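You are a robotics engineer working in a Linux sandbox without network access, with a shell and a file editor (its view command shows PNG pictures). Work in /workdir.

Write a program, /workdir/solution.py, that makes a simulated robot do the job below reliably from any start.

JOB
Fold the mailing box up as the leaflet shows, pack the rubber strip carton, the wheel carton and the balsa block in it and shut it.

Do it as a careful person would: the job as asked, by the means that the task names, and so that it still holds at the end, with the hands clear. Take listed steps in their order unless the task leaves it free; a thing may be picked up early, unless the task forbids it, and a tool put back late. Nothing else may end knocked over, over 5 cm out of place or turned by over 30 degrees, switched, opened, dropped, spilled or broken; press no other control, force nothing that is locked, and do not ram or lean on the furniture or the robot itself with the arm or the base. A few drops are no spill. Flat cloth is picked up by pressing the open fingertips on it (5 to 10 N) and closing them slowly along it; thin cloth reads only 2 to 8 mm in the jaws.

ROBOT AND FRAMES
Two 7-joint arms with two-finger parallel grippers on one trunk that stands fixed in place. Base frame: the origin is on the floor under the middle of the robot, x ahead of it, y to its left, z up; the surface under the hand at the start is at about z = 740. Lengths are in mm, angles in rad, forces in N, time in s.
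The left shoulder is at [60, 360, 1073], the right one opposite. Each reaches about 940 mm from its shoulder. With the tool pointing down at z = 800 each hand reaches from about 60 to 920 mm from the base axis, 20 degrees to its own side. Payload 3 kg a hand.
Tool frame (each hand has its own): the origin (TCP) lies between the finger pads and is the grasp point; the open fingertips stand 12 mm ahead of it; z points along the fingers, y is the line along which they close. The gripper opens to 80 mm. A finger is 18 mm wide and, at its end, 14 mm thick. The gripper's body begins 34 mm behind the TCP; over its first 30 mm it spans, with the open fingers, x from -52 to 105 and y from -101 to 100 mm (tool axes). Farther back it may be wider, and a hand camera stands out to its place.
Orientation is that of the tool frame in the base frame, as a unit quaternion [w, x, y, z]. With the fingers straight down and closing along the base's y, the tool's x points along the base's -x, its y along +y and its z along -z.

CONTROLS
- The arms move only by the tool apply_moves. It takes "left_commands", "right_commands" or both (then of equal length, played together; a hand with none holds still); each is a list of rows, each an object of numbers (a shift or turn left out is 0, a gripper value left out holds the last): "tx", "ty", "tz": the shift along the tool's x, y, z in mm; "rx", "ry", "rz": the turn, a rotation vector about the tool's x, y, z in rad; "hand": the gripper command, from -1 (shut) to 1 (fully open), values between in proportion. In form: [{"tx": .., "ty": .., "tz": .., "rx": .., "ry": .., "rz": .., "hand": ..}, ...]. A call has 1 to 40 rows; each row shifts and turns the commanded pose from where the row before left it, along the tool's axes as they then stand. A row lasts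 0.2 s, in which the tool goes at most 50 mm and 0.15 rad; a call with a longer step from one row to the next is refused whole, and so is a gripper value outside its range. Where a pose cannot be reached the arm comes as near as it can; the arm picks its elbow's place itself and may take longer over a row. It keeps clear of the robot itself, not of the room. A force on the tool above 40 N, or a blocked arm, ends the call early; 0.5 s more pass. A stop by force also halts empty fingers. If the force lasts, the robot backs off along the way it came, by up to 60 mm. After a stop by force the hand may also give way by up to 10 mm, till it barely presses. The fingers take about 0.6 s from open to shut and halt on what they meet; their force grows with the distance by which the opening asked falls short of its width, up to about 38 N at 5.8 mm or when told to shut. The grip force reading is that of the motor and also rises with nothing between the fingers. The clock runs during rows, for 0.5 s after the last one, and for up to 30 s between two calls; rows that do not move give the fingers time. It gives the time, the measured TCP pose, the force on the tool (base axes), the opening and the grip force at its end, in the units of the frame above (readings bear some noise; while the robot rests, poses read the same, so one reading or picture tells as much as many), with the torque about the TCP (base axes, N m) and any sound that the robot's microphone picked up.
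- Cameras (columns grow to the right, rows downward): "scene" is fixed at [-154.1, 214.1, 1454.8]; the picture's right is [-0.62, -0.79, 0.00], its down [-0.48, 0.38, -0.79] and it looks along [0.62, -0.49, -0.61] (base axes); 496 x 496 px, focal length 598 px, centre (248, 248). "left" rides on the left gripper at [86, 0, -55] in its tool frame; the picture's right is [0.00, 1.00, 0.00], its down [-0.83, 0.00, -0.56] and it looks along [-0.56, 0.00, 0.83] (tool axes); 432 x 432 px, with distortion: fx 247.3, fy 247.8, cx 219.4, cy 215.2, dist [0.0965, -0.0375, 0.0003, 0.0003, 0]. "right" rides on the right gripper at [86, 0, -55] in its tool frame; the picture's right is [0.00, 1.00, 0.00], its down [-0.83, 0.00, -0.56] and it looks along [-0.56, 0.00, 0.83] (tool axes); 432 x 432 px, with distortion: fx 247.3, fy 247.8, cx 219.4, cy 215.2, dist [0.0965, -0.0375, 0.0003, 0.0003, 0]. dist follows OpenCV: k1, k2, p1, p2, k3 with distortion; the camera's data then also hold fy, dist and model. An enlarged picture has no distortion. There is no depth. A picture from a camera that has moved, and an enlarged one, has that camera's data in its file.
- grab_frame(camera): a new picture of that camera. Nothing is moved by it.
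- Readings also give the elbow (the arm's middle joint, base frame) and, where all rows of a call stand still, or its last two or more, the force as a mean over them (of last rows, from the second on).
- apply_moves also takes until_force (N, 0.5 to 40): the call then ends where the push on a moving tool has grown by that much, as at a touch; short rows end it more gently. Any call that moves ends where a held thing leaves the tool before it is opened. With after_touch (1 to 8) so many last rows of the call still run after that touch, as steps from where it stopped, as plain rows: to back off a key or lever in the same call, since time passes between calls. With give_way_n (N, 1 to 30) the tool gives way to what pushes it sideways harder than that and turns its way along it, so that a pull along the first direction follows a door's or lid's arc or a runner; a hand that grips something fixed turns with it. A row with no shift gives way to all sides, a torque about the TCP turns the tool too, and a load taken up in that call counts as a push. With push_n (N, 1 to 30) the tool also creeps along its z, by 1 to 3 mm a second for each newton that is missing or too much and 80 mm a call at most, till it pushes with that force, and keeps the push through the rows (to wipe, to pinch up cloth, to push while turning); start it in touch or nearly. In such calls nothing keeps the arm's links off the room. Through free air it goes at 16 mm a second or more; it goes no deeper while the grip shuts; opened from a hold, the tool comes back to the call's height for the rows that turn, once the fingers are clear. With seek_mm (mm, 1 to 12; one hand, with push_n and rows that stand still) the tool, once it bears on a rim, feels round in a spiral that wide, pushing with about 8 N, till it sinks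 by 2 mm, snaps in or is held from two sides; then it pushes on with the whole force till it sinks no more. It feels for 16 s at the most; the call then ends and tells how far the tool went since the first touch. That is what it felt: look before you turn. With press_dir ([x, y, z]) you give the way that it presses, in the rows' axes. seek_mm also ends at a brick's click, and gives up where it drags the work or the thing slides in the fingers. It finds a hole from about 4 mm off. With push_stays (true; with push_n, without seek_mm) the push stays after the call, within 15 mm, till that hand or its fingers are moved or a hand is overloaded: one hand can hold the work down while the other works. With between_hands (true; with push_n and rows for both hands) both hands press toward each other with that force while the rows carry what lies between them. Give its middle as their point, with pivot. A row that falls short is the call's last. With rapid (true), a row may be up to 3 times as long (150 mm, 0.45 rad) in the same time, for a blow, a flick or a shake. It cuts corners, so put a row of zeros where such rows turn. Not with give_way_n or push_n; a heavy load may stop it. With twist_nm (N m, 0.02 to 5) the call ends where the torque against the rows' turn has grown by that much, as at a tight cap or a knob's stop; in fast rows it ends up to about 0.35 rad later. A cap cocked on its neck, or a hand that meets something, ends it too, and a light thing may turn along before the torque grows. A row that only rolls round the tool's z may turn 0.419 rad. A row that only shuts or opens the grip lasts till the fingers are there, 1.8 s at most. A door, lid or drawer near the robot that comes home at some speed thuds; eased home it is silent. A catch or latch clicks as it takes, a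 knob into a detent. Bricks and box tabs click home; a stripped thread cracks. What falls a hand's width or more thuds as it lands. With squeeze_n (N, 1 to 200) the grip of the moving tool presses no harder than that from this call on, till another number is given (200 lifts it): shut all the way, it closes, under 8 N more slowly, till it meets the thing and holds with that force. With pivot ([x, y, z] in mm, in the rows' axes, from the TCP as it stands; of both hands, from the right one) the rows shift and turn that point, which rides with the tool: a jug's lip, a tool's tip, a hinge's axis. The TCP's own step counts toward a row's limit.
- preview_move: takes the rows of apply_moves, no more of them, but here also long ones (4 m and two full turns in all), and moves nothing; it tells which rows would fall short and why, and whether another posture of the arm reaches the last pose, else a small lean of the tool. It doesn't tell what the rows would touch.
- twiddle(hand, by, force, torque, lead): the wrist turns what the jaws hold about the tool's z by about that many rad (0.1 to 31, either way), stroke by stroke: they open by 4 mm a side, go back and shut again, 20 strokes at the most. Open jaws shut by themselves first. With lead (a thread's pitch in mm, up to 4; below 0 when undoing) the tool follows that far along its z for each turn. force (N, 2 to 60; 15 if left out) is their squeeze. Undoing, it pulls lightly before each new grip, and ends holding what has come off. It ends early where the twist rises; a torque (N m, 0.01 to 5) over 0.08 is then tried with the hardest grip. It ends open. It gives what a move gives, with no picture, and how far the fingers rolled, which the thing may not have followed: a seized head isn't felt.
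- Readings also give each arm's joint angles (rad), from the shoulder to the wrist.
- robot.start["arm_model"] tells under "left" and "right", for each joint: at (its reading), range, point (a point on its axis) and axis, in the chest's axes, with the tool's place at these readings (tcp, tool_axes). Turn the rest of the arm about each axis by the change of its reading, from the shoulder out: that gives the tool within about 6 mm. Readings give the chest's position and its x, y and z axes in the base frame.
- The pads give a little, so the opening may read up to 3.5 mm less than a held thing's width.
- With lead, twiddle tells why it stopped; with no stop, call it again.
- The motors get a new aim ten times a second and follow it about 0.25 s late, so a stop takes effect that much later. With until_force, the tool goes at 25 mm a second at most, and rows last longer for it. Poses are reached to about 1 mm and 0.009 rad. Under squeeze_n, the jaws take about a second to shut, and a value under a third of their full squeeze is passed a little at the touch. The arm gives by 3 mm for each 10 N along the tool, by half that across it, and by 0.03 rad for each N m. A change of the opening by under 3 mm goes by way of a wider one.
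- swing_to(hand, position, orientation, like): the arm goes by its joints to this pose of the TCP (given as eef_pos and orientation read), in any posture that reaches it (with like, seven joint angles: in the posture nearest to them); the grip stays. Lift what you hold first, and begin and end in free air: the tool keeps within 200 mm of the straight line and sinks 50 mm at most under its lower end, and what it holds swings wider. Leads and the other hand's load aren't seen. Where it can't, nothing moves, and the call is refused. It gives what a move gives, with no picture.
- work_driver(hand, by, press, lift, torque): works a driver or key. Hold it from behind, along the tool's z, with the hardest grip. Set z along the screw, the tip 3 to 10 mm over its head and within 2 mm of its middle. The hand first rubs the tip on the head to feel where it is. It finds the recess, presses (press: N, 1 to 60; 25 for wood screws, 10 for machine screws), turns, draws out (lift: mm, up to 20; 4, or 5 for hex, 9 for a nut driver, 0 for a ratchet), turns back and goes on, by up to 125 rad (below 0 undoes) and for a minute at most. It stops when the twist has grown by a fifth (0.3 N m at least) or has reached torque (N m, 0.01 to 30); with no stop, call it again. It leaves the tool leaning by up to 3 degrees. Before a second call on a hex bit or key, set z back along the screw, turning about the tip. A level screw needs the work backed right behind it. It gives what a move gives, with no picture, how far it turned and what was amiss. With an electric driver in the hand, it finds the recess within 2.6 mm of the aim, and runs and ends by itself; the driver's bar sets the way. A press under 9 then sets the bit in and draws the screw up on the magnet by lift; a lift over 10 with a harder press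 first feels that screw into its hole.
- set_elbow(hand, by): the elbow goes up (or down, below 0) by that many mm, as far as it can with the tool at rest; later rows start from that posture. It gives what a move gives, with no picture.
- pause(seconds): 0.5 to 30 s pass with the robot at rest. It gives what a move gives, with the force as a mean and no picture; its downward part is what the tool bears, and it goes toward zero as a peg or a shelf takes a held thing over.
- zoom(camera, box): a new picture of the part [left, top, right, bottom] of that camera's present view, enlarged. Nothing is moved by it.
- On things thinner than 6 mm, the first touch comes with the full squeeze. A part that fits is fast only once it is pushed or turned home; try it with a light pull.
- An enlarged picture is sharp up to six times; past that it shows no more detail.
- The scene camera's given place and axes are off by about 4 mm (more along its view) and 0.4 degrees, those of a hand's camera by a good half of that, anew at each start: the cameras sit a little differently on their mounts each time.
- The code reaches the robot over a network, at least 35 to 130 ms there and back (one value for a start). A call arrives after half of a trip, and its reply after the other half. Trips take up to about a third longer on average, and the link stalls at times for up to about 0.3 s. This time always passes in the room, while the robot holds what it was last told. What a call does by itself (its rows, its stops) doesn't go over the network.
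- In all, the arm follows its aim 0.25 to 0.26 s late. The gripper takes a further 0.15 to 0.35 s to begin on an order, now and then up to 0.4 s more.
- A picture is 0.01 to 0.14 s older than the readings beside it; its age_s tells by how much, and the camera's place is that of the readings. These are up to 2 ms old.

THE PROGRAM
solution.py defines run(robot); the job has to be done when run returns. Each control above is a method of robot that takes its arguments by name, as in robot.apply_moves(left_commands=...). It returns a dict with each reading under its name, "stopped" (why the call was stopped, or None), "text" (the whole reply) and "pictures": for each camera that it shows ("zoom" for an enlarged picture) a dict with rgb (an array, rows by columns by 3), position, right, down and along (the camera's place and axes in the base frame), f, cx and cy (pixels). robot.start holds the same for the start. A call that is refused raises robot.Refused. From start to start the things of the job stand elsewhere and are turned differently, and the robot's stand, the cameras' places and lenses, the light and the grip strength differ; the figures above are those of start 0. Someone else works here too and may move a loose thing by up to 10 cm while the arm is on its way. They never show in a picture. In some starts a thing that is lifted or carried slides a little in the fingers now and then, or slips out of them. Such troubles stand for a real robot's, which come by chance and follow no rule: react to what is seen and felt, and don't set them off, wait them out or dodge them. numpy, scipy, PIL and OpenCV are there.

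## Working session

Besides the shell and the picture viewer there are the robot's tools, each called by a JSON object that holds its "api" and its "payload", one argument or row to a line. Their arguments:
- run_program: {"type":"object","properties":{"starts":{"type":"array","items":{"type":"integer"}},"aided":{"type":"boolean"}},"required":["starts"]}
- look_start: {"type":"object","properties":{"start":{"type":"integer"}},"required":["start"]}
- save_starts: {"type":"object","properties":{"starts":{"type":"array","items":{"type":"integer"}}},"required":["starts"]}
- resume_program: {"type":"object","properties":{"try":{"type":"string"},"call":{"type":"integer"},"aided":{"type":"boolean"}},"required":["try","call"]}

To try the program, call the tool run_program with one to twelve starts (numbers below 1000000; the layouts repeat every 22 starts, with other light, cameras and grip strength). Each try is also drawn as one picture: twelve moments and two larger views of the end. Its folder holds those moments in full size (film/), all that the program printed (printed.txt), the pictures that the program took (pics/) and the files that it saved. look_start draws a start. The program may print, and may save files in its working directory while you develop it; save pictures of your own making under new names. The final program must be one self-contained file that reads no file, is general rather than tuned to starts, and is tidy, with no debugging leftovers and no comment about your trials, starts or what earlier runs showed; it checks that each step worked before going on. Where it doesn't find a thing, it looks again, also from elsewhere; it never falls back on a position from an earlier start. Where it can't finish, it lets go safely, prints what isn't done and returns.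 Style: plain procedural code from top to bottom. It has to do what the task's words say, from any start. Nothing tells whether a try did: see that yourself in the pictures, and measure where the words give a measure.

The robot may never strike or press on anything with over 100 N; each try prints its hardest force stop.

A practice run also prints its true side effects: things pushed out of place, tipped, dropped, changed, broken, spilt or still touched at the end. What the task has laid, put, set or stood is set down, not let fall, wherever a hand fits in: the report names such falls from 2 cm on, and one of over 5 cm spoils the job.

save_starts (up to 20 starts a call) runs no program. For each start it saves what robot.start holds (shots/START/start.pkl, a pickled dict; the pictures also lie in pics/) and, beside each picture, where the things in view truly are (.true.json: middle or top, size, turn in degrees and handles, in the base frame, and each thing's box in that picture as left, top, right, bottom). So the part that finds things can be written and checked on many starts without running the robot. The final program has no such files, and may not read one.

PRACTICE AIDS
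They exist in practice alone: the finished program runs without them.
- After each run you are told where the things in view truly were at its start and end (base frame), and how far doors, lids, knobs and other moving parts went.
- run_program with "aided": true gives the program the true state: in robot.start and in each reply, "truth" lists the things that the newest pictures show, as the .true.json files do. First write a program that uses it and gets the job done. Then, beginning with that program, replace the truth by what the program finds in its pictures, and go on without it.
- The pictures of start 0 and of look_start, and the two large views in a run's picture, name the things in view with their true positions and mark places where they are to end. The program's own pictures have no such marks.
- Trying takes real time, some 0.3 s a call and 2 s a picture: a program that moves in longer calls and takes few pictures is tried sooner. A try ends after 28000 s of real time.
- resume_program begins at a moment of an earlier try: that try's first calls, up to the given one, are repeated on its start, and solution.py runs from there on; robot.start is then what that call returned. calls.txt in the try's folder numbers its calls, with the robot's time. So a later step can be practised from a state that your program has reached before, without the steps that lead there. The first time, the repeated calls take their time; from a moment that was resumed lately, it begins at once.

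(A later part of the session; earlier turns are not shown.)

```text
[468] shut the lid: the box is not to be seen
[473] shut the lid: the box is not to be seen
[478] shut the lid: the box is not to be seen
[481] shut the lid: no safe way for the arms
[485] shut the lid: the box is not to be seen
[486] Not done: shut the lid
t 900.6 LS90 RS90 LF90 RF90 LB88 RB89 FW89 WT81 IW98 BW51 LID51 LW100 RW102 FL48

start 29: the program ran to its end; ended at 872 s after 442 calls; force stops 0; side effects: none; picture: runs/072_start29/film.png
truly, at the start (base frame, mm): mailing box middle [571.0, 80.0, 741.0], turned 27.0 degrees; rubber strip carton middle [788.0, 122.0, 754.0], turned -59.0 degrees; mailing box inside top [570.0, 81.0, 743.0], turned 27.0 degrees; wheel carton middle [846.0, -42.0, 753.0], turned 134.0 degrees; balsa block middle [753.0, -106.0, 752.0], turned 84.0 degrees; mailing box lid middle [480.0, 256.0, 741.0], turned to 0.0 degrees (shut 90.0, open 0.0); mailing box back wall middle [525.0, 170.0, 741.0], turned to -0.0 degrees (shut 90.0, open 0.0); mailing box left lid wing middle [382.0, 209.0, 741.0], turned to 0.0 degrees (shut 90.0, open 0.0); mailing box lid flap middle [438.0, 338.0, 741.0], turned to 0.0 degrees (shut 90.0, open 0.0); mailing box right lid wing middle [576.0, 309.0, 741.0], turned to 0.0 degrees (shut 90.0, open 0.0); mailing box left back ear middle [419.0, 115.0, 741.0], turned to 0.0 degrees (shut 90.0, open 0.0); mailing box right back ear middle [630.0, 224.0, 741.0], turned to 0.0 degrees (shut 90.0, open 0.0); mailing box inner wall middle [641.0, -56.0, 741.0], turned to 0.0 degrees (shut 90.0, open 0.0); mailing box left front ear middle [513.0, -67.0, 741.0], turned to -0.0 degrees (shut 90.0, open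 0.0); mailing box left side middle [465.0, 25.0, 741.0], turned to 0.0 degrees (shut 90.0, open 0.0); mailing box wall top middle [630.0, -33.0, 741.0], turned to -0.0 degrees (shut 90.0, open 0.0)
truly, at the end (base frame, mm): mailing box middle [580.0, 27.0, 741.0], turned 35.0 degrees; rubber strip carton middle [554.0, 62.0, 757.0], turned -145.0 degrees; mailing box inside top [579.0, 28.0, 743.0], turned 35.0 degrees; wheel carton middle [553.0, -14.0, 756.0], turned 125.0 degrees; balsa block middle [622.0, 22.0, 755.0], turned 35.0 degrees; wing strut middle [415.0, 627.0, 775.0], turned -45.0 degrees; tail fin middle [444.0, 605.0, 770.0], turned -45.0 degrees; wing strut middle [390.0, 653.0, 775.0], turned -45.0 degrees; thumb nut middle [391.0, 564.0, 751.0], turned 135.0 degrees; propeller unit middle [326.0, 538.0, 771.0], turned -45.0 degrees; wing pylon middle [351.0, 603.0, 756.0], turned -45.0 degrees; fuselage middle [278.0, 703.0, 797.0], turned -45.0 degrees
truly, parts that move: mailing box lid turns from 90 (shut) to 0 (open) degrees: 0 at the start, -0.2 to 87.3 on the way, 51.6 at the end; mailing box back wall turns from 90 (shut) to 0 (open) degrees: -0 at the start, -0.1 to 89 on the way, 50.5 at the end; mailing box left lid wing turns from 90 (shut) to 0 (open) degrees: 0 at the start, 0 to 170 on the way, 98.1 at the end; mailing box lid flap turns from 90 (shut) to 0 (open) degrees: 0 at the start, 0 to 101.5 on the way, 47.9 at the end; mailing box right lid wing turns from 90 (shut) to 0 (open) degrees: 0 at the start, 0 to 169.6 on the way, 101.1 at the end; mailing box left back ear turns from 90 (shut) to 0 (open) degrees: 0 at the start, -14.9 to 161.4 on the way, 88.1 at the end; mailing box right back ear turns from 90 (shut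) to 0 (open) degrees: 0 at the start, -14.8 to 157.8 on the way, 88.9 at the end; mailing box inner wall turns from 90 (shut) to 0 (open) degrees: 0 at the start, -1.4 to 109.1 on the way, 98.7 at the end
[409] shut the lid: the lid does not stay shut
[415] shut the lid: the box is not to be seen
[420] shut the lid: the box is not to be seen
[425] shut the lid: the box is not to be seen
[431] shut the lid: the box is not to be seen
[436] shut the lid: the box is not to be seen
[441] shut the lid: the box is not to be seen
[442] Not done: shut the lid
t 871.7 LS89 RS90 LF90 RF90 LB88 RB89 FW89 WT80 IW99 BW50 LID52 LW98 RW101 FL48

start 30: the program ran to its end; ended at 902 s after 474 calls; force stops 1, the hardest at 40 N; side effects: none; picture: runs/072_start30/film.png
truly, at the start (base frame, mm): mailing box middle [570.0, 191.0, 741.0], turned 15.0 degrees; rubber strip carton middle [450.0, -222.0, 754.0], turned 86.0 degrees; mailing box inside top [570.0, 193.0, 743.0], turned 15.0 degrees; wheel carton middle [641.0, -182.0, 753.0], turned -121.0 degrees; balsa block middle [498.0, -122.0, 752.0], turned -174.0 degrees; polishing cloth middle [543.0, -361.0, 754.0], its own corners [[432.0, -288.0, 755.0], [458.0, -374.0, 741.0], [658.0, -382.0, 741.0], [602.0, -273.0, 741.0]], 38% lying open; mailing box left side middle [455.0, 161.0, 741.0], turned to 0.0 degrees (shut 90.0, open 0.0); mailing box left back ear middle [430.0, 259.0, 741.0], turned to 0.0 degrees (shut 90.0, open 0.0); mailing box left front ear middle [481.0, 61.0, 741.0], turned to -0.0 degrees (shut 90.0, open 0.0); mailing box back wall middle [545.0, 290.0, 741.0], turned to -0.0 degrees (shut 90.0, open 0.0); mailing box front wall middle [596.0, 93.0, 741.0], turned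 to -0.0 degrees (shut 90.0, open 0.0); mailing box wall top middle [602.0, 68.0, 741.0], turned to -0.0 degrees (shut 90.0, open 0.0); mailing box inner wall middle [609.0, 43.0, 741.0], turned to 0.0 degrees (shut 90.0, open 0.0); mailing box left lid wing middle [414.0, 359.0, 741.0], turned to 0.0 degrees (shut 90.0, open 0.0); mailing box right side middle [686.0, 221.0, 741.0], turned to 0.0 degrees (shut 90.0, open 0.0); mailing box lid middle [520.0, 383.0, 741.0], turned to 0.0 degrees (shut 90.0, open 0.0)
truly, at the end (base frame, mm): mailing box middle [497.0, -40.0, 741.0], turned 0.0 degrees; rubber strip carton middle [490.0, 3.0, 757.0], turned 1.0 degrees; mailing box inside top [497.0, -38.0, 743.0], turned 0.0 degrees; wheel carton middle [451.0, -59.0, 756.0], turned -90.0 degrees; balsa block middle [528.0, -66.0, 755.0], turned 179.0 degrees; dust cover middle [537.0, -562.0, 760.0], its own corners [[619.0, -490.0, 743.0], [646.0, -572.0, 741.0], [431.0, -601.0, 743.0], [557.0, -484.0, 741.0]], 25% lying open; propeller unit middle [711.0, 600.0, 771.0], turned -90.0 degrees
truly, parts that move: mailing box left side turns from 90 (shut) to 0 (open) degrees: 0 at the start, 0 to 143.4 on the way, 89.4 at the end; mailing box left back ear turns from 90 (shut) to 0 (open) degrees: 0 at the start, -20.7 to 161.4 on the way, 88.2 at the end; mailing box left front ear turns from 90 (shut) to 0 (open) degrees: -0 at the start, -20.7 to 151.6 on the way, 89.6 at the end; mailing box back wall turns from 90 (shut) to 0 (open) degrees: -0 at the start, -0.1 to 89.1 on the way, 50.3 at the end; mailing box front wall turns from 90 (shut) to 0 (open) degrees: -0 at the start, -0 to 90.6 on the way, 89.4 at the end; mailing box wall top turns from 90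 (shut) to 0 (open) degrees: -0 at the start, -0 to 98.1 on the way, 80.9 at the end; mailing box inner wall turns from 90 (shut) to 0 (open) degrees: 0 at the start, -1.5 to 109 on the way, 98.1 at the end; mailing box left lid wing turns from 90 (shut) to 0 (open) degrees: 0 at the start, 0 to 170.3 on the way, 96.7 at the end
[356] crease the flap: the left hand did not get through: stopped in row 2 (left hand): the force on the tool passed its limit at 40 N (
[439] shut the lid: the lid does not stay shut
[445] shut the lid: the box is not to be seen
[450] shut the lid: the box is not to be seen
[456] shut the lid: the box is not to be seen
[462] shut the lid: the box is not to be seen
[467] shut the lid: the box is not to be seen
[473] shut the lid: the box is not to be seen
[474] Not done: shut the lid
t 902.3 LS89 RS90 LF90 RF90 LB88 RB89 FW89 WT81 IW98 BW50 LID50 LW97 RW99 FL47

start 28: the program ran to its end; ended at 1077 s after 557 calls; force stops 1, the hardest at 40 N; side effects: none; picture: runs/072_start28/film.png
truly, at the start (base frame, mm): mailing box middle [459.0, -314.0, 741.0], turned 6.0 degrees; rubber strip carton middle [416.0, -618.0, 754.0], turned -166.0 degrees; mailing box inside top [459.0, -312.0, 743.0], turned 6.0 degrees; wheel carton middle [324.0, -628.0, 753.0], turned -174.0 degrees; balsa block middle [573.0, -593.0, 752.0], turned 42.0 degrees; mailing box inner wall middle [476.0, -466.0, 741.0], turned to 0.0 degrees (shut 90.0, open 0.0); mailing box lid flap middle [429.0, -25.0, 741.0], turned to 0.0 degrees (shut 90.0, open 0.0); mailing box wall top middle [473.0, -441.0, 741.0], turned to 0.0 degrees (shut 90.0, open 0.0); propeller unit middle [561.0, 100.0, 771.0], turned -90.0 degrees; mailing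 box right lid wing middle [547.0, -102.0, 741.0], turned to 0.0 degrees (shut 90.0, open 0.0); mailing box front wall middle [470.0, -415.0, 741.0], turned to -0.0 degrees (shut 90.0, open 0.0); mailing box lid middle [438.0, -117.0, 741.0], turned to 0.0 degrees (shut 90.0, open 0.0); mailing box left front ear middle [352.0, -430.0, 741.0], turned to -0.0 degrees (shut 90.0, open 0.0); thumb nut middle [625.0, 72.0, 751.0], turned 90.0 degrees; mailing box left lid wing middle [329.0, -125.0, 741.0], turned to 0.0 degrees (shut 90.0, open 0.0); wing pylon middle [625.0, 128.0, 756.0], turned -90.0 degrees
truly, at the end (base frame, mm): mailing box middle [522.0, -299.0, 741.0], turned 19.0 degrees; rubber strip carton middle [503.0, -262.0, 757.0], turned -162.0 degrees; mailing box inside top [522.0, -298.0, 743.0], turned 19.0 degrees; wheel carton middle [488.0, -336.0, 756.0], turned -70.0 degrees; balsa block middle [562.0, -317.0, 755.0], turned 20.0 degrees; mailing box lid flap middle [502.0, -239.0, 931.0], turned to 47.2 degrees (shut 90.0, open 0.0); mailing box wall top middle [547.0, -371.0, 787.0], turned to 81.6 degrees (shut 90.0, open 0.0); mailing box front wall middle [548.0, -374.0, 764.0], turned to 89.4 degrees (shut 90.0, open 0.0); mailing box inner wall middle [546.0, -368.0, 765.0], turned to 97.4 degrees (shut 90.0, open 0.0); mailing box left lid wing middle [414.0, -257.0, 849.0], turned to 100.8 degrees (shut 90.0, open 0.0); mailing box left side middle [431.0, -331.0, 764.0], turned to 89.9 degrees (shut 90.0, open 0.0)
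truly, parts that move: mailing box inner wall turns from 90 (shut) to 0 (open) degrees: 0 at the start, 0 to 109 on the way, 97.4 at the end; mailing box lid flap turns from 90 (shut) to 0 (open) degrees: 0 at the start, 0 to 100 on the way, 47.2 at the end; mailing box wall top turns from 90 (shut) to 0 (open) degrees: 0 at the start, 0 to 98 on the way, 81.6 at the end; mailing box right lid wing turns from 90 (shut) to 0 (open) degrees: 0 at the start, 0 to 170.6 on the way, 101.1 at the end; mailing box front wall turns from 90 (shut) to 0 (open) degrees: -0 at the start, -2.8 to 90.6 on the way, 89.4 at the end; mailing box lid turns from 90 (shut) to 0 (open) degrees: 0 at the start, -0.2 to 86.4 on the way, 49.9 at the end; mailing box left front ear turns from 90 (shut) to 0 (open) degrees: -0 at the start, -13.9 to 149.7 on the way, 89.6 at the end; mailing box left lid wing turns from 90 (shut) to 0 (open) degrees: 0 at the start, 0 to 168.9 on the way, 100.8 at the end
[108] fold in the left front ear: the right hand did not get through: stopped in row 20 (left hand): the force on the tool passed its li
[197] roll in the front wall: the box is not where it was
[213] roll in the front wall: the right hand did not get through: out of reach
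[290] pack the balsa block: the right hand did not get through: stopped in row 15 (right hand): the held thing left the tool; the comman
[300] pack the balsa block: the fingers met something beside the balsa block
[310] pack the balsa block: the fingers met something beside the balsa block
[320] pack the balsa block: the fingers met something beside the balsa block
[330] pack the balsa block: the fingers met something beside the balsa block
[512] shut the lid: the lid does not stay shut
[518] shut the lid: the box is not to be seen
[526] shut the lid: the box is not to be seen
[533] shut the lid: the box is not to be seen
[540] shut the lid: the box is not to be seen
[548] shut the lid: the box is not to be seen
[556] shut the lid: the box is not to be seen
[557] Not done: shut the lid
t 1077.2 LS90 RS89 LF90 RF90 LB89 RB88 FW89 WT82 IW97 BW51 LID50 LW101 RW101 FL47

start 32: the program ran to its end; ended at 974 s after 484 calls; force stops 1, the hardest at 40 N; side effects: none; picture: runs/072_start32/film.png
truly, at the start (base frame, mm): mailing box middle [545.0, -247.0, 741.0], turned 6.0 degrees; rubber strip carton middle [636.0, -514.0, 754.0], turned -114.0 degrees; mailing box inside top [545.0, -245.0, 743.0], turned 6.0 degrees; wheel carton middle [530.0, -509.0, 753.0], turned 99.0 degrees; balsa block middle [429.0, -513.0, 752.0], turned -158.0 degrees; mailing box right back ear middle [653.0, -134.0, 741.0], turned to 0.0 degrees (shut 90.0, open 0.0); mailing box back wall middle [535.0, -145.0, 741.0], turned to -0.0 degrees (shut 90.0, open 0.0); mailing box right lid wing middle [634.0, -36.0, 741.0], turned to 0.0 degrees (shut 90.0, open 0.0); mailing box lid middle [525.0, -49.0, 741.0], turned to 0.0 degrees (shut 90.0, open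 0.0); mailing box right side middle [664.0, -235.0, 741.0], turned to 0.0 degrees (shut 90.0, open 0.0); mailing box lid flap middle [516.0, 42.0, 741.0], turned to 0.0 degrees (shut 90.0, open 0.0); mailing box left back ear middle [417.0, -158.0, 741.0], turned to 0.0 degrees (shut 90.0, open 0.0); mailing box left lid wing middle [417.0, -57.0, 741.0], turned to 0.0 degrees (shut 90.0, open 0.0); mailing box left side middle [426.0, -258.0, 741.0], turned to 0.0 degrees (shut 90.0, open 0.0); mailing box left front ear middle [437.0, -362.0, 741.0], turned to -0.0 degrees (shut 90.0, open 0.0); mailing box front wall middle [555.0, -348.0, 741.0], turned to -0.0 degrees (shut 90.0, open 0.0)
truly, at the end (base frame, mm): mailing box middle [420.0, -211.0, 741.0], turned 15.0 degrees; rubber strip carton middle [408.0, -169.0, 757.0], turned -165.0 degrees; mailing box inside top [420.0, -209.0, 743.0], turned 15.0 degrees; wheel carton middle [384.0, -242.0, 756.0], turned 106.0 degrees; balsa block middle [465.0, -227.0, 755.0], turned -164.0 degrees; polishing cloth middle [443.0, -761.0, 754.0], its own corners [[332.0, -688.0, 755.0], [358.0, -775.0, 741.0], [558.0, -782.0, 741.0], [502.0, -673.0, 741.0]], 38% lying open
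truly, parts that move: mailing box right back ear turns from 90 (shut) to 0 (open) degrees: 0 at the start, -13.1 to 158.7 on the way, 88 at the end; mailing box back wall turns from 90 (shut) to 0 (open) degrees: -0 at the start, -0.2 to 90.6 on the way, 50.9 at the end; mailing box right lid wing turns from 90 (shut) to 0 (open) degrees: 0 at the start, 0 to 169 on the way, 100.5 at the end; mailing box lid turns from 90 (shut) to 0 (open) degrees: 0 at the start, -0.2 to 86.6 on the way, 50.8 at the end; mailing box right side turns from 90 (shut) to 0 (open) degrees: 0 at the start, 0 to 140.7 on the way, 88.8 at the end; mailing box lid flap turns from 90 (shut) to 0 (open) degrees: 0 at the start, 0 to 96.1 on the way, 45 at the end; mailing box left back ear turns from 90 (shut) to 0 (open) degrees: 0 at the start, -12.5 to 158.7 on the way, 88.9 at the end; mailing box left lid wing turns from 90 (shut) to 0 (open) degrees: 0 at the start, -0.5 to 170.8 on the way, 98.1 at the end
[111] fold in the left front ear: the right hand did not get through: stopped in row 19 (left hand): the force on the tool passed its li
[121] fold in the left front ear: no safe way for the arms
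[125] fold in the left front ear: no safe way for the arms
[129] fold in the left front ear: no safe way for the arms
[440] shut the lid: the lid does not stay shut
[447] shut the lid: the box is not to be seen
[453] shut the lid: the box is not to be seen
[461] shut the lid: the box is not to be seen
[466] shut the lid: the box is not to be seen
[472] shut the lid: the box is not to be seen
[480] shut the lid: the box is not to be seen
[481] Not done: shut the lid
t 973.5 LS89 RS89 LF90 RF90 LB89 RB88 FW89 WT81 IW98 BW51 LID51 LW98 RW100 FL45

start 36: the program ran to its end; ended at 957 s after 483 calls; force stops 0; side effects: none; picture: runs/072_start36/film.png
truly, at the start (base frame, mm): mailing box middle [584.0, 175.0, 741.0], turned 35.0 degrees; rubber strip carton middle [860.0, 87.0, 754.0], turned 169.0 degrees; mailing box inside top [583.0, 176.0, 743.0], turned 35.0 degrees; wheel carton middle [805.0, -58.0, 753.0], turned -33.0 degrees; balsa block middle [741.0, -143.0, 752.0], turned -84.0 degrees; mailing box back wall middle [525.0, 258.0, 741.0], turned to -0.0 degrees (shut 90.0, open 0.0); mailing box left back ear middle [429.0, 188.0, 741.0], turned to 0.0 degrees (shut 90.0, open 0.0); mailing box left side middle [487.0, 106.0, 741.0], turned to 0.0 degrees (shut 90.0, open 0.0); mailing box lid middle [470.0, 336.0, 741.0], turned to 0.0 degrees (shut 90.0, open 0.0); mailing box left lid wing middle [379.0, 276.0, 741.0], turned to 0.0 degrees (shut 90.0, open 0.0); mailing box left front ear middle [547.0, 21.0, 741.0], turned to -0.0 degrees (shut 90.0, open 0.0); mailing box right back ear middle [623.0, 326.0, 741.0], turned to 0.0 degrees (shut 90.0, open 0.0); mailing box right side middle [681.0, 243.0, 741.0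], turned to 0.0 degrees (shut 90.0, open 0.0); mailing box front wall middle [643.0, 91.0, 741.0], turned to -0.0 degrees (shut 90.0, open 0.0); mailing box right lid wing middle [557.0, 402.0, 741.0], turned to 0.0 degrees (shut 90.0, open 0.0); mailing box wall top middle [658.0, 70.0, 741.0], turned to -0.0 degrees (shut 90.0, open 0.0)
truly, at the end (base frame, mm): mailing box middle [559.0, 105.0, 741.0], turned 47.0 degrees; rubber strip carton middle [525.0, 130.0, 757.0], turned -132.0 degrees; mailing box inside top [558.0, 107.0, 743.0], turned 47.0 degrees; wheel carton middle [545.0, 57.0, 756.0], turned -43.0 degrees; balsa block middle [601.0, 109.0, 755.0], turned -134.0 degrees; tail fin middle [444.0, 676.0, 770.0], turned -45.0 degrees; wing strut middle [415.0, 698.0, 775.0], turned -45.0 degrees; propeller unit middle [326.0, 609.0, 771.0], turned -45.0 degrees; wing strut middle [390.0, 723.0, 775.0], turned -45.0 degrees; thumb nut middle [391.0, 634.0, 751.0], turned 135.0 degrees; wing pylon middle [351.0, 674.0, 756.0], turned -45.0 degrees; fuselage middle [278.0, 773.0, 797.0], turned -45.0 degrees
truly, parts that move: mailing box back wall turns from 90 (shut) to 0 (open) degrees: -0 at the start, -0.1 to 88.9 on the way, 50.2 at the end; mailing box left back ear turns from 90 (shut) to 0 (open) degrees: 0 at the start, -16.9 to 159.9 on the way, 88.4 at the end; mailing box left side turns from 90 (shut) to 0 (open) degrees: 0 at the start, 0 to 142 on the way, 89.7 at the end; mailing box lid turns from 90 (shut) to 0 (open) degrees: 0 at the start, -0.2 to 88 on the way, 50 at the end; mailing box left lid wing turns from 90 (shut) to 0 (open) degrees: 0 at the start, 0 to 168.7 on the way, 100.2 at the end; mailing box left front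 ear turns from 90 (shut) to 0 (open) degrees: -0 at the start, -17 to 151.4 on the way, 89.6 at the end; mailing box right back ear turns from 90 (shut) to 0 (open) degrees: 0 at the start, -13 to 157.6 on the way, 88.6 at the end; mailing box right side turns from 90 (shut) to 0 (open) degrees: 0 at the start, 0 to 140.7 on the way, 89.8 at the end
[444] shut the lid: the lid does not stay shut
[450] shut the lid: the box is not to be seen
[456] shut the lid: the box is not to be seen
[462] shut the lid: the box is not to be seen
[468] shut the lid: the box is not to be seen
[474] shut the lid: the box is not to be seen
[481] shut the lid: the box is not to be seen
[483] Not done: shut the lid
t 956.9 LS90 RS90 LF90 RF90 LB88 RB89 FW89 WT81 IW98 BW50 LID50 LW100 RW101 FL47

start 41: the program ran to its end; ended at 1103 s after 562 calls; force stops 1, the hardest at 40 N; side effects: none; picture: runs/072_start41/film.png
truly, at the start (base frame, mm): mailing box middle [595.0, 86.0, 741.0], turned 78.0 degrees; rubber strip carton middle [860.0, 123.0, 754.0], turned 51.0 degrees; mailing box inside top [594.0, 86.0, 743.0], turned 78.0 degrees; wheel carton middle [892.0, -113.0, 753.0], turned -139.0 degrees; balsa block middle [807.0, -181.0, 752.0], turned 24.0 degrees; mailing box left side middle [570.0, -30.0, 741.0], turned to 0.0 degrees (shut 90.0, open 0.0); mailing box left front ear middle [672.0, -52.0, 741.0], turned to -0.0 degrees (shut 90.0, open 0.0); mailing box right back ear middle [522.0, 224.0, 741.0], turned to 0.0 degrees (shut 90.0, open 0.0); mailing box left back ear middle [471.0, -9.0, 741.0], turned to 0.0 degrees (shut 90.0, open 0.0); mailing box right side middle [621.0, 203.0, 741.0], turned to 0.0 degrees (shut 90.0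, open 0.0); mailing box right lid wing middle [422.0, 235.0, 741.0], turned to 0.0 degrees (shut 90.0, open 0.0); mailing box back wall middle [496.0, 108.0, 741.0], turned to -0.0 degrees (shut 90.0, open 0.0); mailing box lid middle [402.0, 128.0, 741.0], turned to -0.0 degrees (shut 90.0, open 0.0); mailing box front wall middle [695.0, 65.0, 741.0], turned to -0.0 degrees (shut 90.0, open 0.0); mailing box wall top middle [720.0, 59.0, 741.0], turned to -0.0 degrees (shut 90.0, open 0.0); mailing box right front ear middle [722.0, 180.0, 741.0], turned to -0.0 degrees (shut 90.0, open 0.0)
truly, at the end (base frame, mm): mailing box middle [585.0, 32.0, 741.0], turned 36.0 degrees; rubber strip carton middle [557.0, 64.0, 757.0], turned 39.0 degrees; mailing box inside top [584.0, 33.0, 743.0], turned 36.0 degrees; wheel carton middle [562.0, -12.0, 756.0], turned -56.0 degrees; balsa block middle [627.0, 27.0, 755.0], turned 36.0 degrees; wing strut middle [450.0, 592.0, 775.0], turned -45.0 degrees; wing strut middle [425.0, 617.0, 775.0], turned -45.0 degrees; tail fin middle [480.0, 570.0, 770.0], turned -45.0 degrees; fuselage middle [314.0, 667.0, 797.0], turned -45.0 degrees; wing pylon middle [387.0, 568.0, 756.0], turned -45.0 degrees; propeller unit middle [361.0, 503.0, 771.0], turned -45.0 degrees; thumb nut middle [426.0, 528.0, 751.0], turned 135.0 degrees
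truly, parts that move: mailing box left side turns from 90 (shut) to 0 (open) degrees: 0 at the start, 0 to 142.3 on the way, 89.8 at the end; mailing box left front ear turns from 90 (shut) to 0 (open) degrees: -0 at the start, -17.7 to 150.1 on the way, 89.6 at the end; mailing box right back ear turns from 90 (shut) to 0 (open) degrees: 0 at the start, -19.4 to 156.7 on the way, 88 at the end; mailing box left back ear turns from 90 (shut) to 0 (open) degrees: 0 at the start, -17.7 to 159.9 on the way, 89.1 at the end; mailing box right side turns from 90 (shut) to 0 (open) degrees: 0 at the start, 0 to 143 on the way, 88.8 at the end; mailing box right lid wing turns from 90 (shut) to 0 (open) degrees: 0 at the start, 0 to 170 on the way, 98.8 at the end; mailing box back wall turns from 90 (shut) to 0 (open) degrees: -0 at the start, -0.4 to 90.6 on the way, 51.1 at the end; mailing box lid turns from 90 (shut) to 0 (open) degrees: -0 at the start, -0.2 to 85.6 on the way, 49.7 at the end
[157] fold in the right back ear: the left hand did not get through: out of reach
[259] pack the rubber strip carton: the left hand did not get through: stopped in row 8 (left hand): the held thing left the tool; the c
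[316] pack the balsa block: the right hand did not get through: stopped in row 16 (right hand): the held thing left the tool; the comman
[430] crease the flap: the left hand did not get through: stopped in row 3 (left hand): the force on the tool passed its limit at 40 N (
[529] shut the lid: the lid does not stay shut
[535] shut the lid: the box is not to be seen
[540] shut the lid: the box is not to be seen
[545] shut the lid: the box is not to be seen
[551] shut the lid: the box is not to be seen
[556] shut the lid: the box is not to be seen
[561] shut the lid: the box is not to be seen
[562] Not done: shut the lid
t 1103.0 LS90 RS89 LF90 RF90 LB89 RB88 FW89 WT81 IW98 BW51 LID50 LW100 RW99 FL48

start 25: the program ran to its end; ended at 887 s after 458 calls; force stops 0; side effects: none; picture: runs/072_start25/film.png
truly, at the start (base frame, mm): mailing box middle [547.0, 98.0, 741.0], turned 34.0 degrees; rubber strip carton middle [710.0, -109.0, 754.0], turned 88.0 degrees; mailing box inside top [546.0, 100.0, 743.0], turned 34.0 degrees; wheel carton middle [553.0, -148.0, 753.0], turned -106.0 degrees; balsa block middle [417.0, -87.0, 752.0], turned -142.0 degrees; mailing box back wall middle [489.0, 182.0, 741.0], turned to -0.0 degrees (shut 90.0, open 0.0); mailing box lid middle [435.0, 262.0, 741.0], turned to -0.0 degrees (shut 90.0, open 0.0); mailing box right back ear middle [588.0, 249.0, 741.0], turned to 0.0 degrees (shut 90.0, open 0.0); mailing box left back ear middle [392.0, 115.0, 741.0], turned to 0.0 degrees (shut 90.0, open 0.0); mailing box right side middle [645.0, 166.0, 741.0], turned to 0.0 degrees (shut 90.0, open 0.0); mailing box left side middle [449.0, 31.0, 741.0], turned to 0.0 degrees (shut 90.0, open 0.0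); mailing box right lid wing middle [523.0, 326.0, 741.0], turned to 0.0 degrees (shut 90.0, open 0.0); mailing box left lid wing middle [343.0, 203.0, 741.0], turned to 0.0 degrees (shut 90.0, open 0.0); mailing box front wall middle [604.0, 14.0, 741.0], turned to -0.0 degrees (shut 90.0, open 0.0); mailing box lid flap middle [383.0, 338.0, 741.0], turned to 0.0 degrees (shut 90.0, open 0.0); polishing cloth middle [493.0, -311.0, 754.0], its own corners [[382.0, -238.0, 755.0], [408.0, -325.0, 741.0], [608.0, -332.0, 741.0], [552.0, -223.0, 741.0]], 38% lying open
truly, at the end (base frame, mm): mailing box middle [494.0, 20.0, 741.0], turned 5.0 degrees; rubber strip carton middle [488.0, 62.0, 757.0], turned 6.0 degrees; mailing box inside top [494.0, 21.0, 743.0], turned 5.0 degrees; wheel carton middle [452.0, -5.0, 756.0], turned -84.0 degrees; balsa block middle [527.0, -6.0, 755.0], turned -173.0 degrees; dust cover middle [487.0, -512.0, 760.0], its own corners [[569.0, -440.0, 743.0], [596.0, -522.0, 741.0], [381.0, -551.0, 743.0], [507.0, -434.0, 741.0]], 25% lying open; propeller unit middle [661.0, 650.0, 771.0], turned -90.0 degrees
truly, parts that move: mailing box back wall turns from 90 (shut) to 0 (open) degrees: -0 at the start, -0.4 to 90.2 on the way, 50.6 at the end; mailing box lid turns from 90 (shut) to 0 (open) degrees: -0 at the start, -0.2 to 86.9 on the way, 50.2 at the end; mailing box right back ear turns from 90 (shut) to 0 (open) degrees: 0 at the start, -17.4 to 159.9 on the way, 88.7 at the end; mailing box left back ear turns from 90 (shut) to 0 (open) degrees: 0 at the start, -19.9 to 159 on the way, 88.2 at the end; mailing box right side turns from 90 (shut) to 0 (open) degrees: 0 at the start, 0 to 142.2 on the way, 89.8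 at the end; mailing box left side turns from 90 (shut) to 0 (open) degrees: 0 at the start, 0 to 143.1 on the way, 89.6 at the end; mailing box right lid wing turns from 90 (shut) to 0 (open) degrees: 0 at the start, 0 to 170.8 on the way, 101.7 at the end; mailing box left lid wing turns from 90 (shut) to 0 (open) degrees: 0 at the start, 0 to 170.3 on the way, 97.1 at the end
[135] fold in the left back ear: no safe way for the arms
[420] shut the lid: the lid does not stay shut
[426] shut the lid: the box is not to be seen
[432] shut the lid: the box is not to be seen
[438] shut the lid: the box is not to be seen
[444] shut the lid: the box is not to be seen
[450] shut the lid: the box is not to be seen
[456] shut the lid: the box is not to be seen
[457] Not done: shut the lid
t 886.5 LS90 RS90 LF90 RF90 LB88 RB89 FW89 WT80 IW98 BW51 LID50 LW97 RW102 FL46

start 27: the program ran to its end; ended at 110 s after 55 calls; force stops 0; side effects: none; picture: runs/072_start27/film.png
truly, at the start (base frame, mm): mailing box middle [510.0, 196.0, 741.0], turned -17.0 degrees; rubber strip carton middle [663.0, -158.0, 754.0], turned 25.0 degrees; mailing box inside top [510.0, 198.0, 743.0], turned -17.0 degrees; wheel carton middle [496.0, -127.0, 753.0], turned -176.0 degrees; balsa block middle [625.0, -51.0, 752.0], turned 170.0 degrees; mailing box back wall middle [539.0, 294.0, 741.0], turned to -0.0 degrees (shut 90.0, open 0.0); mailing box right back ear middle [653.0, 259.0, 741.0], turned to 0.0 degrees (shut 90.0, open 0.0); mailing box lid middle [567.0, 386.0, 741.0], turned to 0.0 degrees (shut 90.0, open 0.0); mailing box right lid wing middle [672.0, 357.0, 741.0], turned to 0.0 degrees (shut 90.0, open 0.0); polishing cloth middle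 [493.0, -311.0, 754.0], its own corners [[381.0, -238.0, 755.0], [408.0, -325.0, 741.0], [607.0, -332.0, 741.0], [552.0, -223.0, 741.0]], 38% lying open; mailing box right side middle [624.0, 162.0, 741.0], turned to 0.0 degrees (shut 90.0, open 0.0); mailing box left back ear middle [425.0, 327.0, 741.0], turned to 0.0 degrees (shut 90.0, open 0.0); mailing box left lid wing middle [463.0, 420.0, 741.0], turned to 0.0 degrees (shut 90.0, open 0.0); mailing box right front ear middle [594.0, 62.0, 741.0], turned to -0.0 degrees (shut 90.0, open 0.0); mailing box lid flap middle [593.0, 474.0, 741.0], turned to 0.0 degrees (shut 90.0, open 0.0); mailing box left side middle [396.0, 231.0, 741.0], turned to 0.0 degrees (shut 90.0, open 0.0)
truly, at the end (base frame, mm): mailing box middle [513.0, 195.0, 741.0], turned -15.0 degrees; rubber strip carton middle [663.0, -158.0, 754.0], turned 25.0 degrees; mailing box inside top [514.0, 197.0, 743.0], turned -15.0 degrees; wheel carton middle [496.0, -127.0, 753.0], turned -176.0 degrees; balsa block middle [625.0, -51.0, 752.0], turned 170.0 degrees; mailing box left front ear middle [390.0, 121.0, 764.0], turned to -0.4 degrees (shut 90.0, open 0.0); mailing box left side middle [417.0, 221.0, 764.0], turned to 83.2 degrees (shut 90.0, open 0.0); mailing box back wall middle [540.0, 294.0, 742.0], turned to 0.0 degrees (shut 90.0, open 0.0); mailing box left back ear middle [444.0, 319.0, 764.0], turned to -0.4 degrees (shut 90.0, open 0.0); mailing box right side middle [628.0, 164.0, 742.0], turned to 0.1 degrees (shut 90.0, open 0.0); mailing box right back ear middle [655.0, 262.0, 742.0], turned to 0.1 degrees (shut 90.0, open 0.0); mailing box front wall middle [486.0, 97.0, 742.0], turned to 0.0 degrees (shut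 90.0, open 0.0); mailing box wall top middle [480.0, 72.0, 742.0], turned to 0.0 degrees (shut 90.0, open 0.0); mailing box lid middle [565.0, 387.0, 742.0], turned to -0.0 degrees (shut 90.0, open 0.0); mailing box inner wall middle [473.0, 48.0, 742.0], turned to 0.0 degrees (shut 90.0, open 0.0); mailing box right lid wing middle [671.0, 361.0, 742.0], turned to 0.0 degrees (shut 90.0, open 0.0)
truly, parts that move: mailing box back wall turns from 90 (shut) to 0 (open) degrees: -0 at the start, -0 to 0.1 on the way, 0 at the end; mailing box right back ear turns from 90 (shut) to 0 (open) degrees: 0 at the start, 0 to 0.1 on the way, 0.1 at the end; mailing box lid turns from 90 (shut) to 0 (open) degrees: 0 at the start, -0.1 to 0 on the way, -0 at the end; mailing box right lid wing turns from 90 (shut) to 0 (open) degrees: 0 at the start, 0 to 0 on the way, 0 at the end; mailing box right side turns from 90 (shut) to 0 (open) degrees: 0 at the start, 0 to 0.1 on the way, 0.1 at the end; mailing box left back ear turns from 90 (shut) to 0 (open) degrees: 0 at the start, -12 to 0.1 on the way, -0.4 at the end; mailing box left lid wing turns from 90 (shut) to 0 (open) degrees: 0 at the start, 0 to 0 on the way, 0 at the end; mailing box right front ear turns from 90 (shut) to 0 (open) degrees: -0 at the start, -0 to -0 on the way, -0 at the end
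[55] fold up the left side: no safe way for the arms
[55] fold up the left side: no safe way for the arms
[55] fold up the left side: no safe way for the arms
[55] fold up the left side: no safe way for the arms
[55] fold up the left side: no safe way for the arms
[55] fold up the left side: no safe way for the arms
[55] fold up the left side: no safe way for the arms
[55] withdraw the hands: no safe way for the arms
[55] Not done: fold up the left side, fold up the right side, fold in the left front ear, fold in the right front ear, fold in the left
t 110.0 LS83

start 24: the program ran to its end; ended at 1201 s after 607 calls; force stops 2, the hardest at 40 N; side effects: none; picture: runs/072_start24/film.png
truly, at the start (base frame, mm): mailing box middle [524.0, 206.0, 741.0], turned 15.0 degrees; rubber strip carton middle [699.0, -30.0, 754.0], turned 109.0 degrees; mailing box inside top [523.0, 208.0, 743.0], turned 15.0 degrees; wheel carton middle [518.0, -177.0, 753.0], turned -87.0 degrees; balsa block middle [470.0, -57.0, 752.0], turned -93.0 degrees; mailing box right back ear middle [613.0, 334.0, 741.0], turned to 0.0 degrees (shut 90.0, open 0.0); mailing box back wall middle [498.0, 305.0, 741.0], turned to -0.0 degrees (shut 90.0, open 0.0); mailing box right side middle [639.0, 236.0, 741.0], turned to 0.0 degrees (shut 90.0, open 0.0); mailing box right lid wing middle [579.0, 429.0, 741.0], turned to 0.0 degrees (shut 90.0, open 0.0); mailing box lid middle [474.0, 398.0, 741.0], turned to 0.0 degrees (shut 90.0, open 0.0); mailing box left back ear middle [383.0, 275.0, 741.0], turned to 0.0 degrees (shut 90.0, open 0.0); mailing box right front ear middle [665.0, 135.0, 741.0], turned to -0.0 degrees (shut 90.0, open 0.0); mailing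 box front wall middle [549.0, 108.0, 741.0], turned to -0.0 degrees (shut 90.0, open 0.0); polishing cloth middle [493.0, -311.0, 754.0], its own corners [[381.0, -238.0, 755.0], [408.0, -325.0, 741.0], [607.0, -332.0, 741.0], [552.0, -223.0, 741.0]], 38% lying open; mailing box left side middle [408.0, 177.0, 741.0], turned to 0.0 degrees (shut 90.0, open 0.0); mailing box left lid wing middle [367.0, 374.0, 741.0], turned to 0.0 degrees (shut 90.0, open 0.0)
truly, at the end (base frame, mm): mailing box middle [470.0, 152.0, 741.0], turned 15.0 degrees; rubber strip carton middle [457.0, 193.0, 757.0], turned -162.0 degrees; wheel carton middle [530.0, -30.0, 753.0], turned -64.0 degrees; balsa block middle [511.0, 130.0, 755.0], turned 15.0 degrees; dust cover middle [487.0, -512.0, 760.0], its own corners [[569.0, -440.0, 743.0], [596.0, -522.0, 741.0], [381.0, -551.0, 743.0], [507.0, -434.0, 741.0]], 25% lying open; propeller unit middle [661.0, 650.0, 771.0], turned -90.0 degrees; mailing box lid flap middle [454.0, 212.0, 937.0], turned to -5.4 degrees (shut 90.0, open 0.0)
truly, parts that move: mailing box right back ear turns from 90 (shut) to 0 (open) degrees: 0 at the start, -16.9 to 159.2 on the way, 88.9 at the end; mailing box back wall turns from 90 (shut) to 0 (open) degrees: -0 at the start, -0.6 to 90.1 on the way, 51.3 at the end; mailing box right side turns from 90 (shut) to 0 (open) degrees: 0 at the start, 0 to 142.1 on the way, 89.8 at the end; mailing box right lid wing turns from 90 (shut) to 0 (open) degrees: 0 at the start, 0 to 168.6 on the way, 99.6 at the end; mailing box lid turns from 90 (shut) to 0 (open) degrees: 0 at the start, -0.2 to 91.6 on the way, 54.9 at the end; mailing box left back ear turns from 90 (shut) to 0 (open) degrees: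 0 at the start, -17.2 to 160.5 on the way, 87.9 at the end; mailing box right front ear turns from 90 (shut) to 0 (open) degrees: -0 at the start, -17 to 149.5 on the way, 89.6 at the end; mailing box front wall turns from 90 (shut) to 0 (open) degrees: -0 at the start, -0 to 90.5 on the way, 89.4 at the end
[266] pack the balsa block: the balsa block does not go into its place
[445] shut the lid: the lid does not stay shut
[451] shut the lid: the box is not to be seen
[495] shut the lid: the lid does not stay shut
[539] shut the lid: the lid does not stay shut
[582] shut the lid: the lid does not stay shut
[593] shut the lid: the right hand did not get through: stopped in row 3 (right hand): the force on the tool passed its limit at 40 N (t
[603] shut the lid: the right hand did not get through: stopped in row 3 (right hand): the force on the tool passed its limit at 40 N (t
[607] Not done: shut the lid
t 1201.3 LS89 RS90 LF90 RF90 LB88 RB89 FW89 WT80 IW98 BW51 LID55 LW95 RW100 FL-5
```

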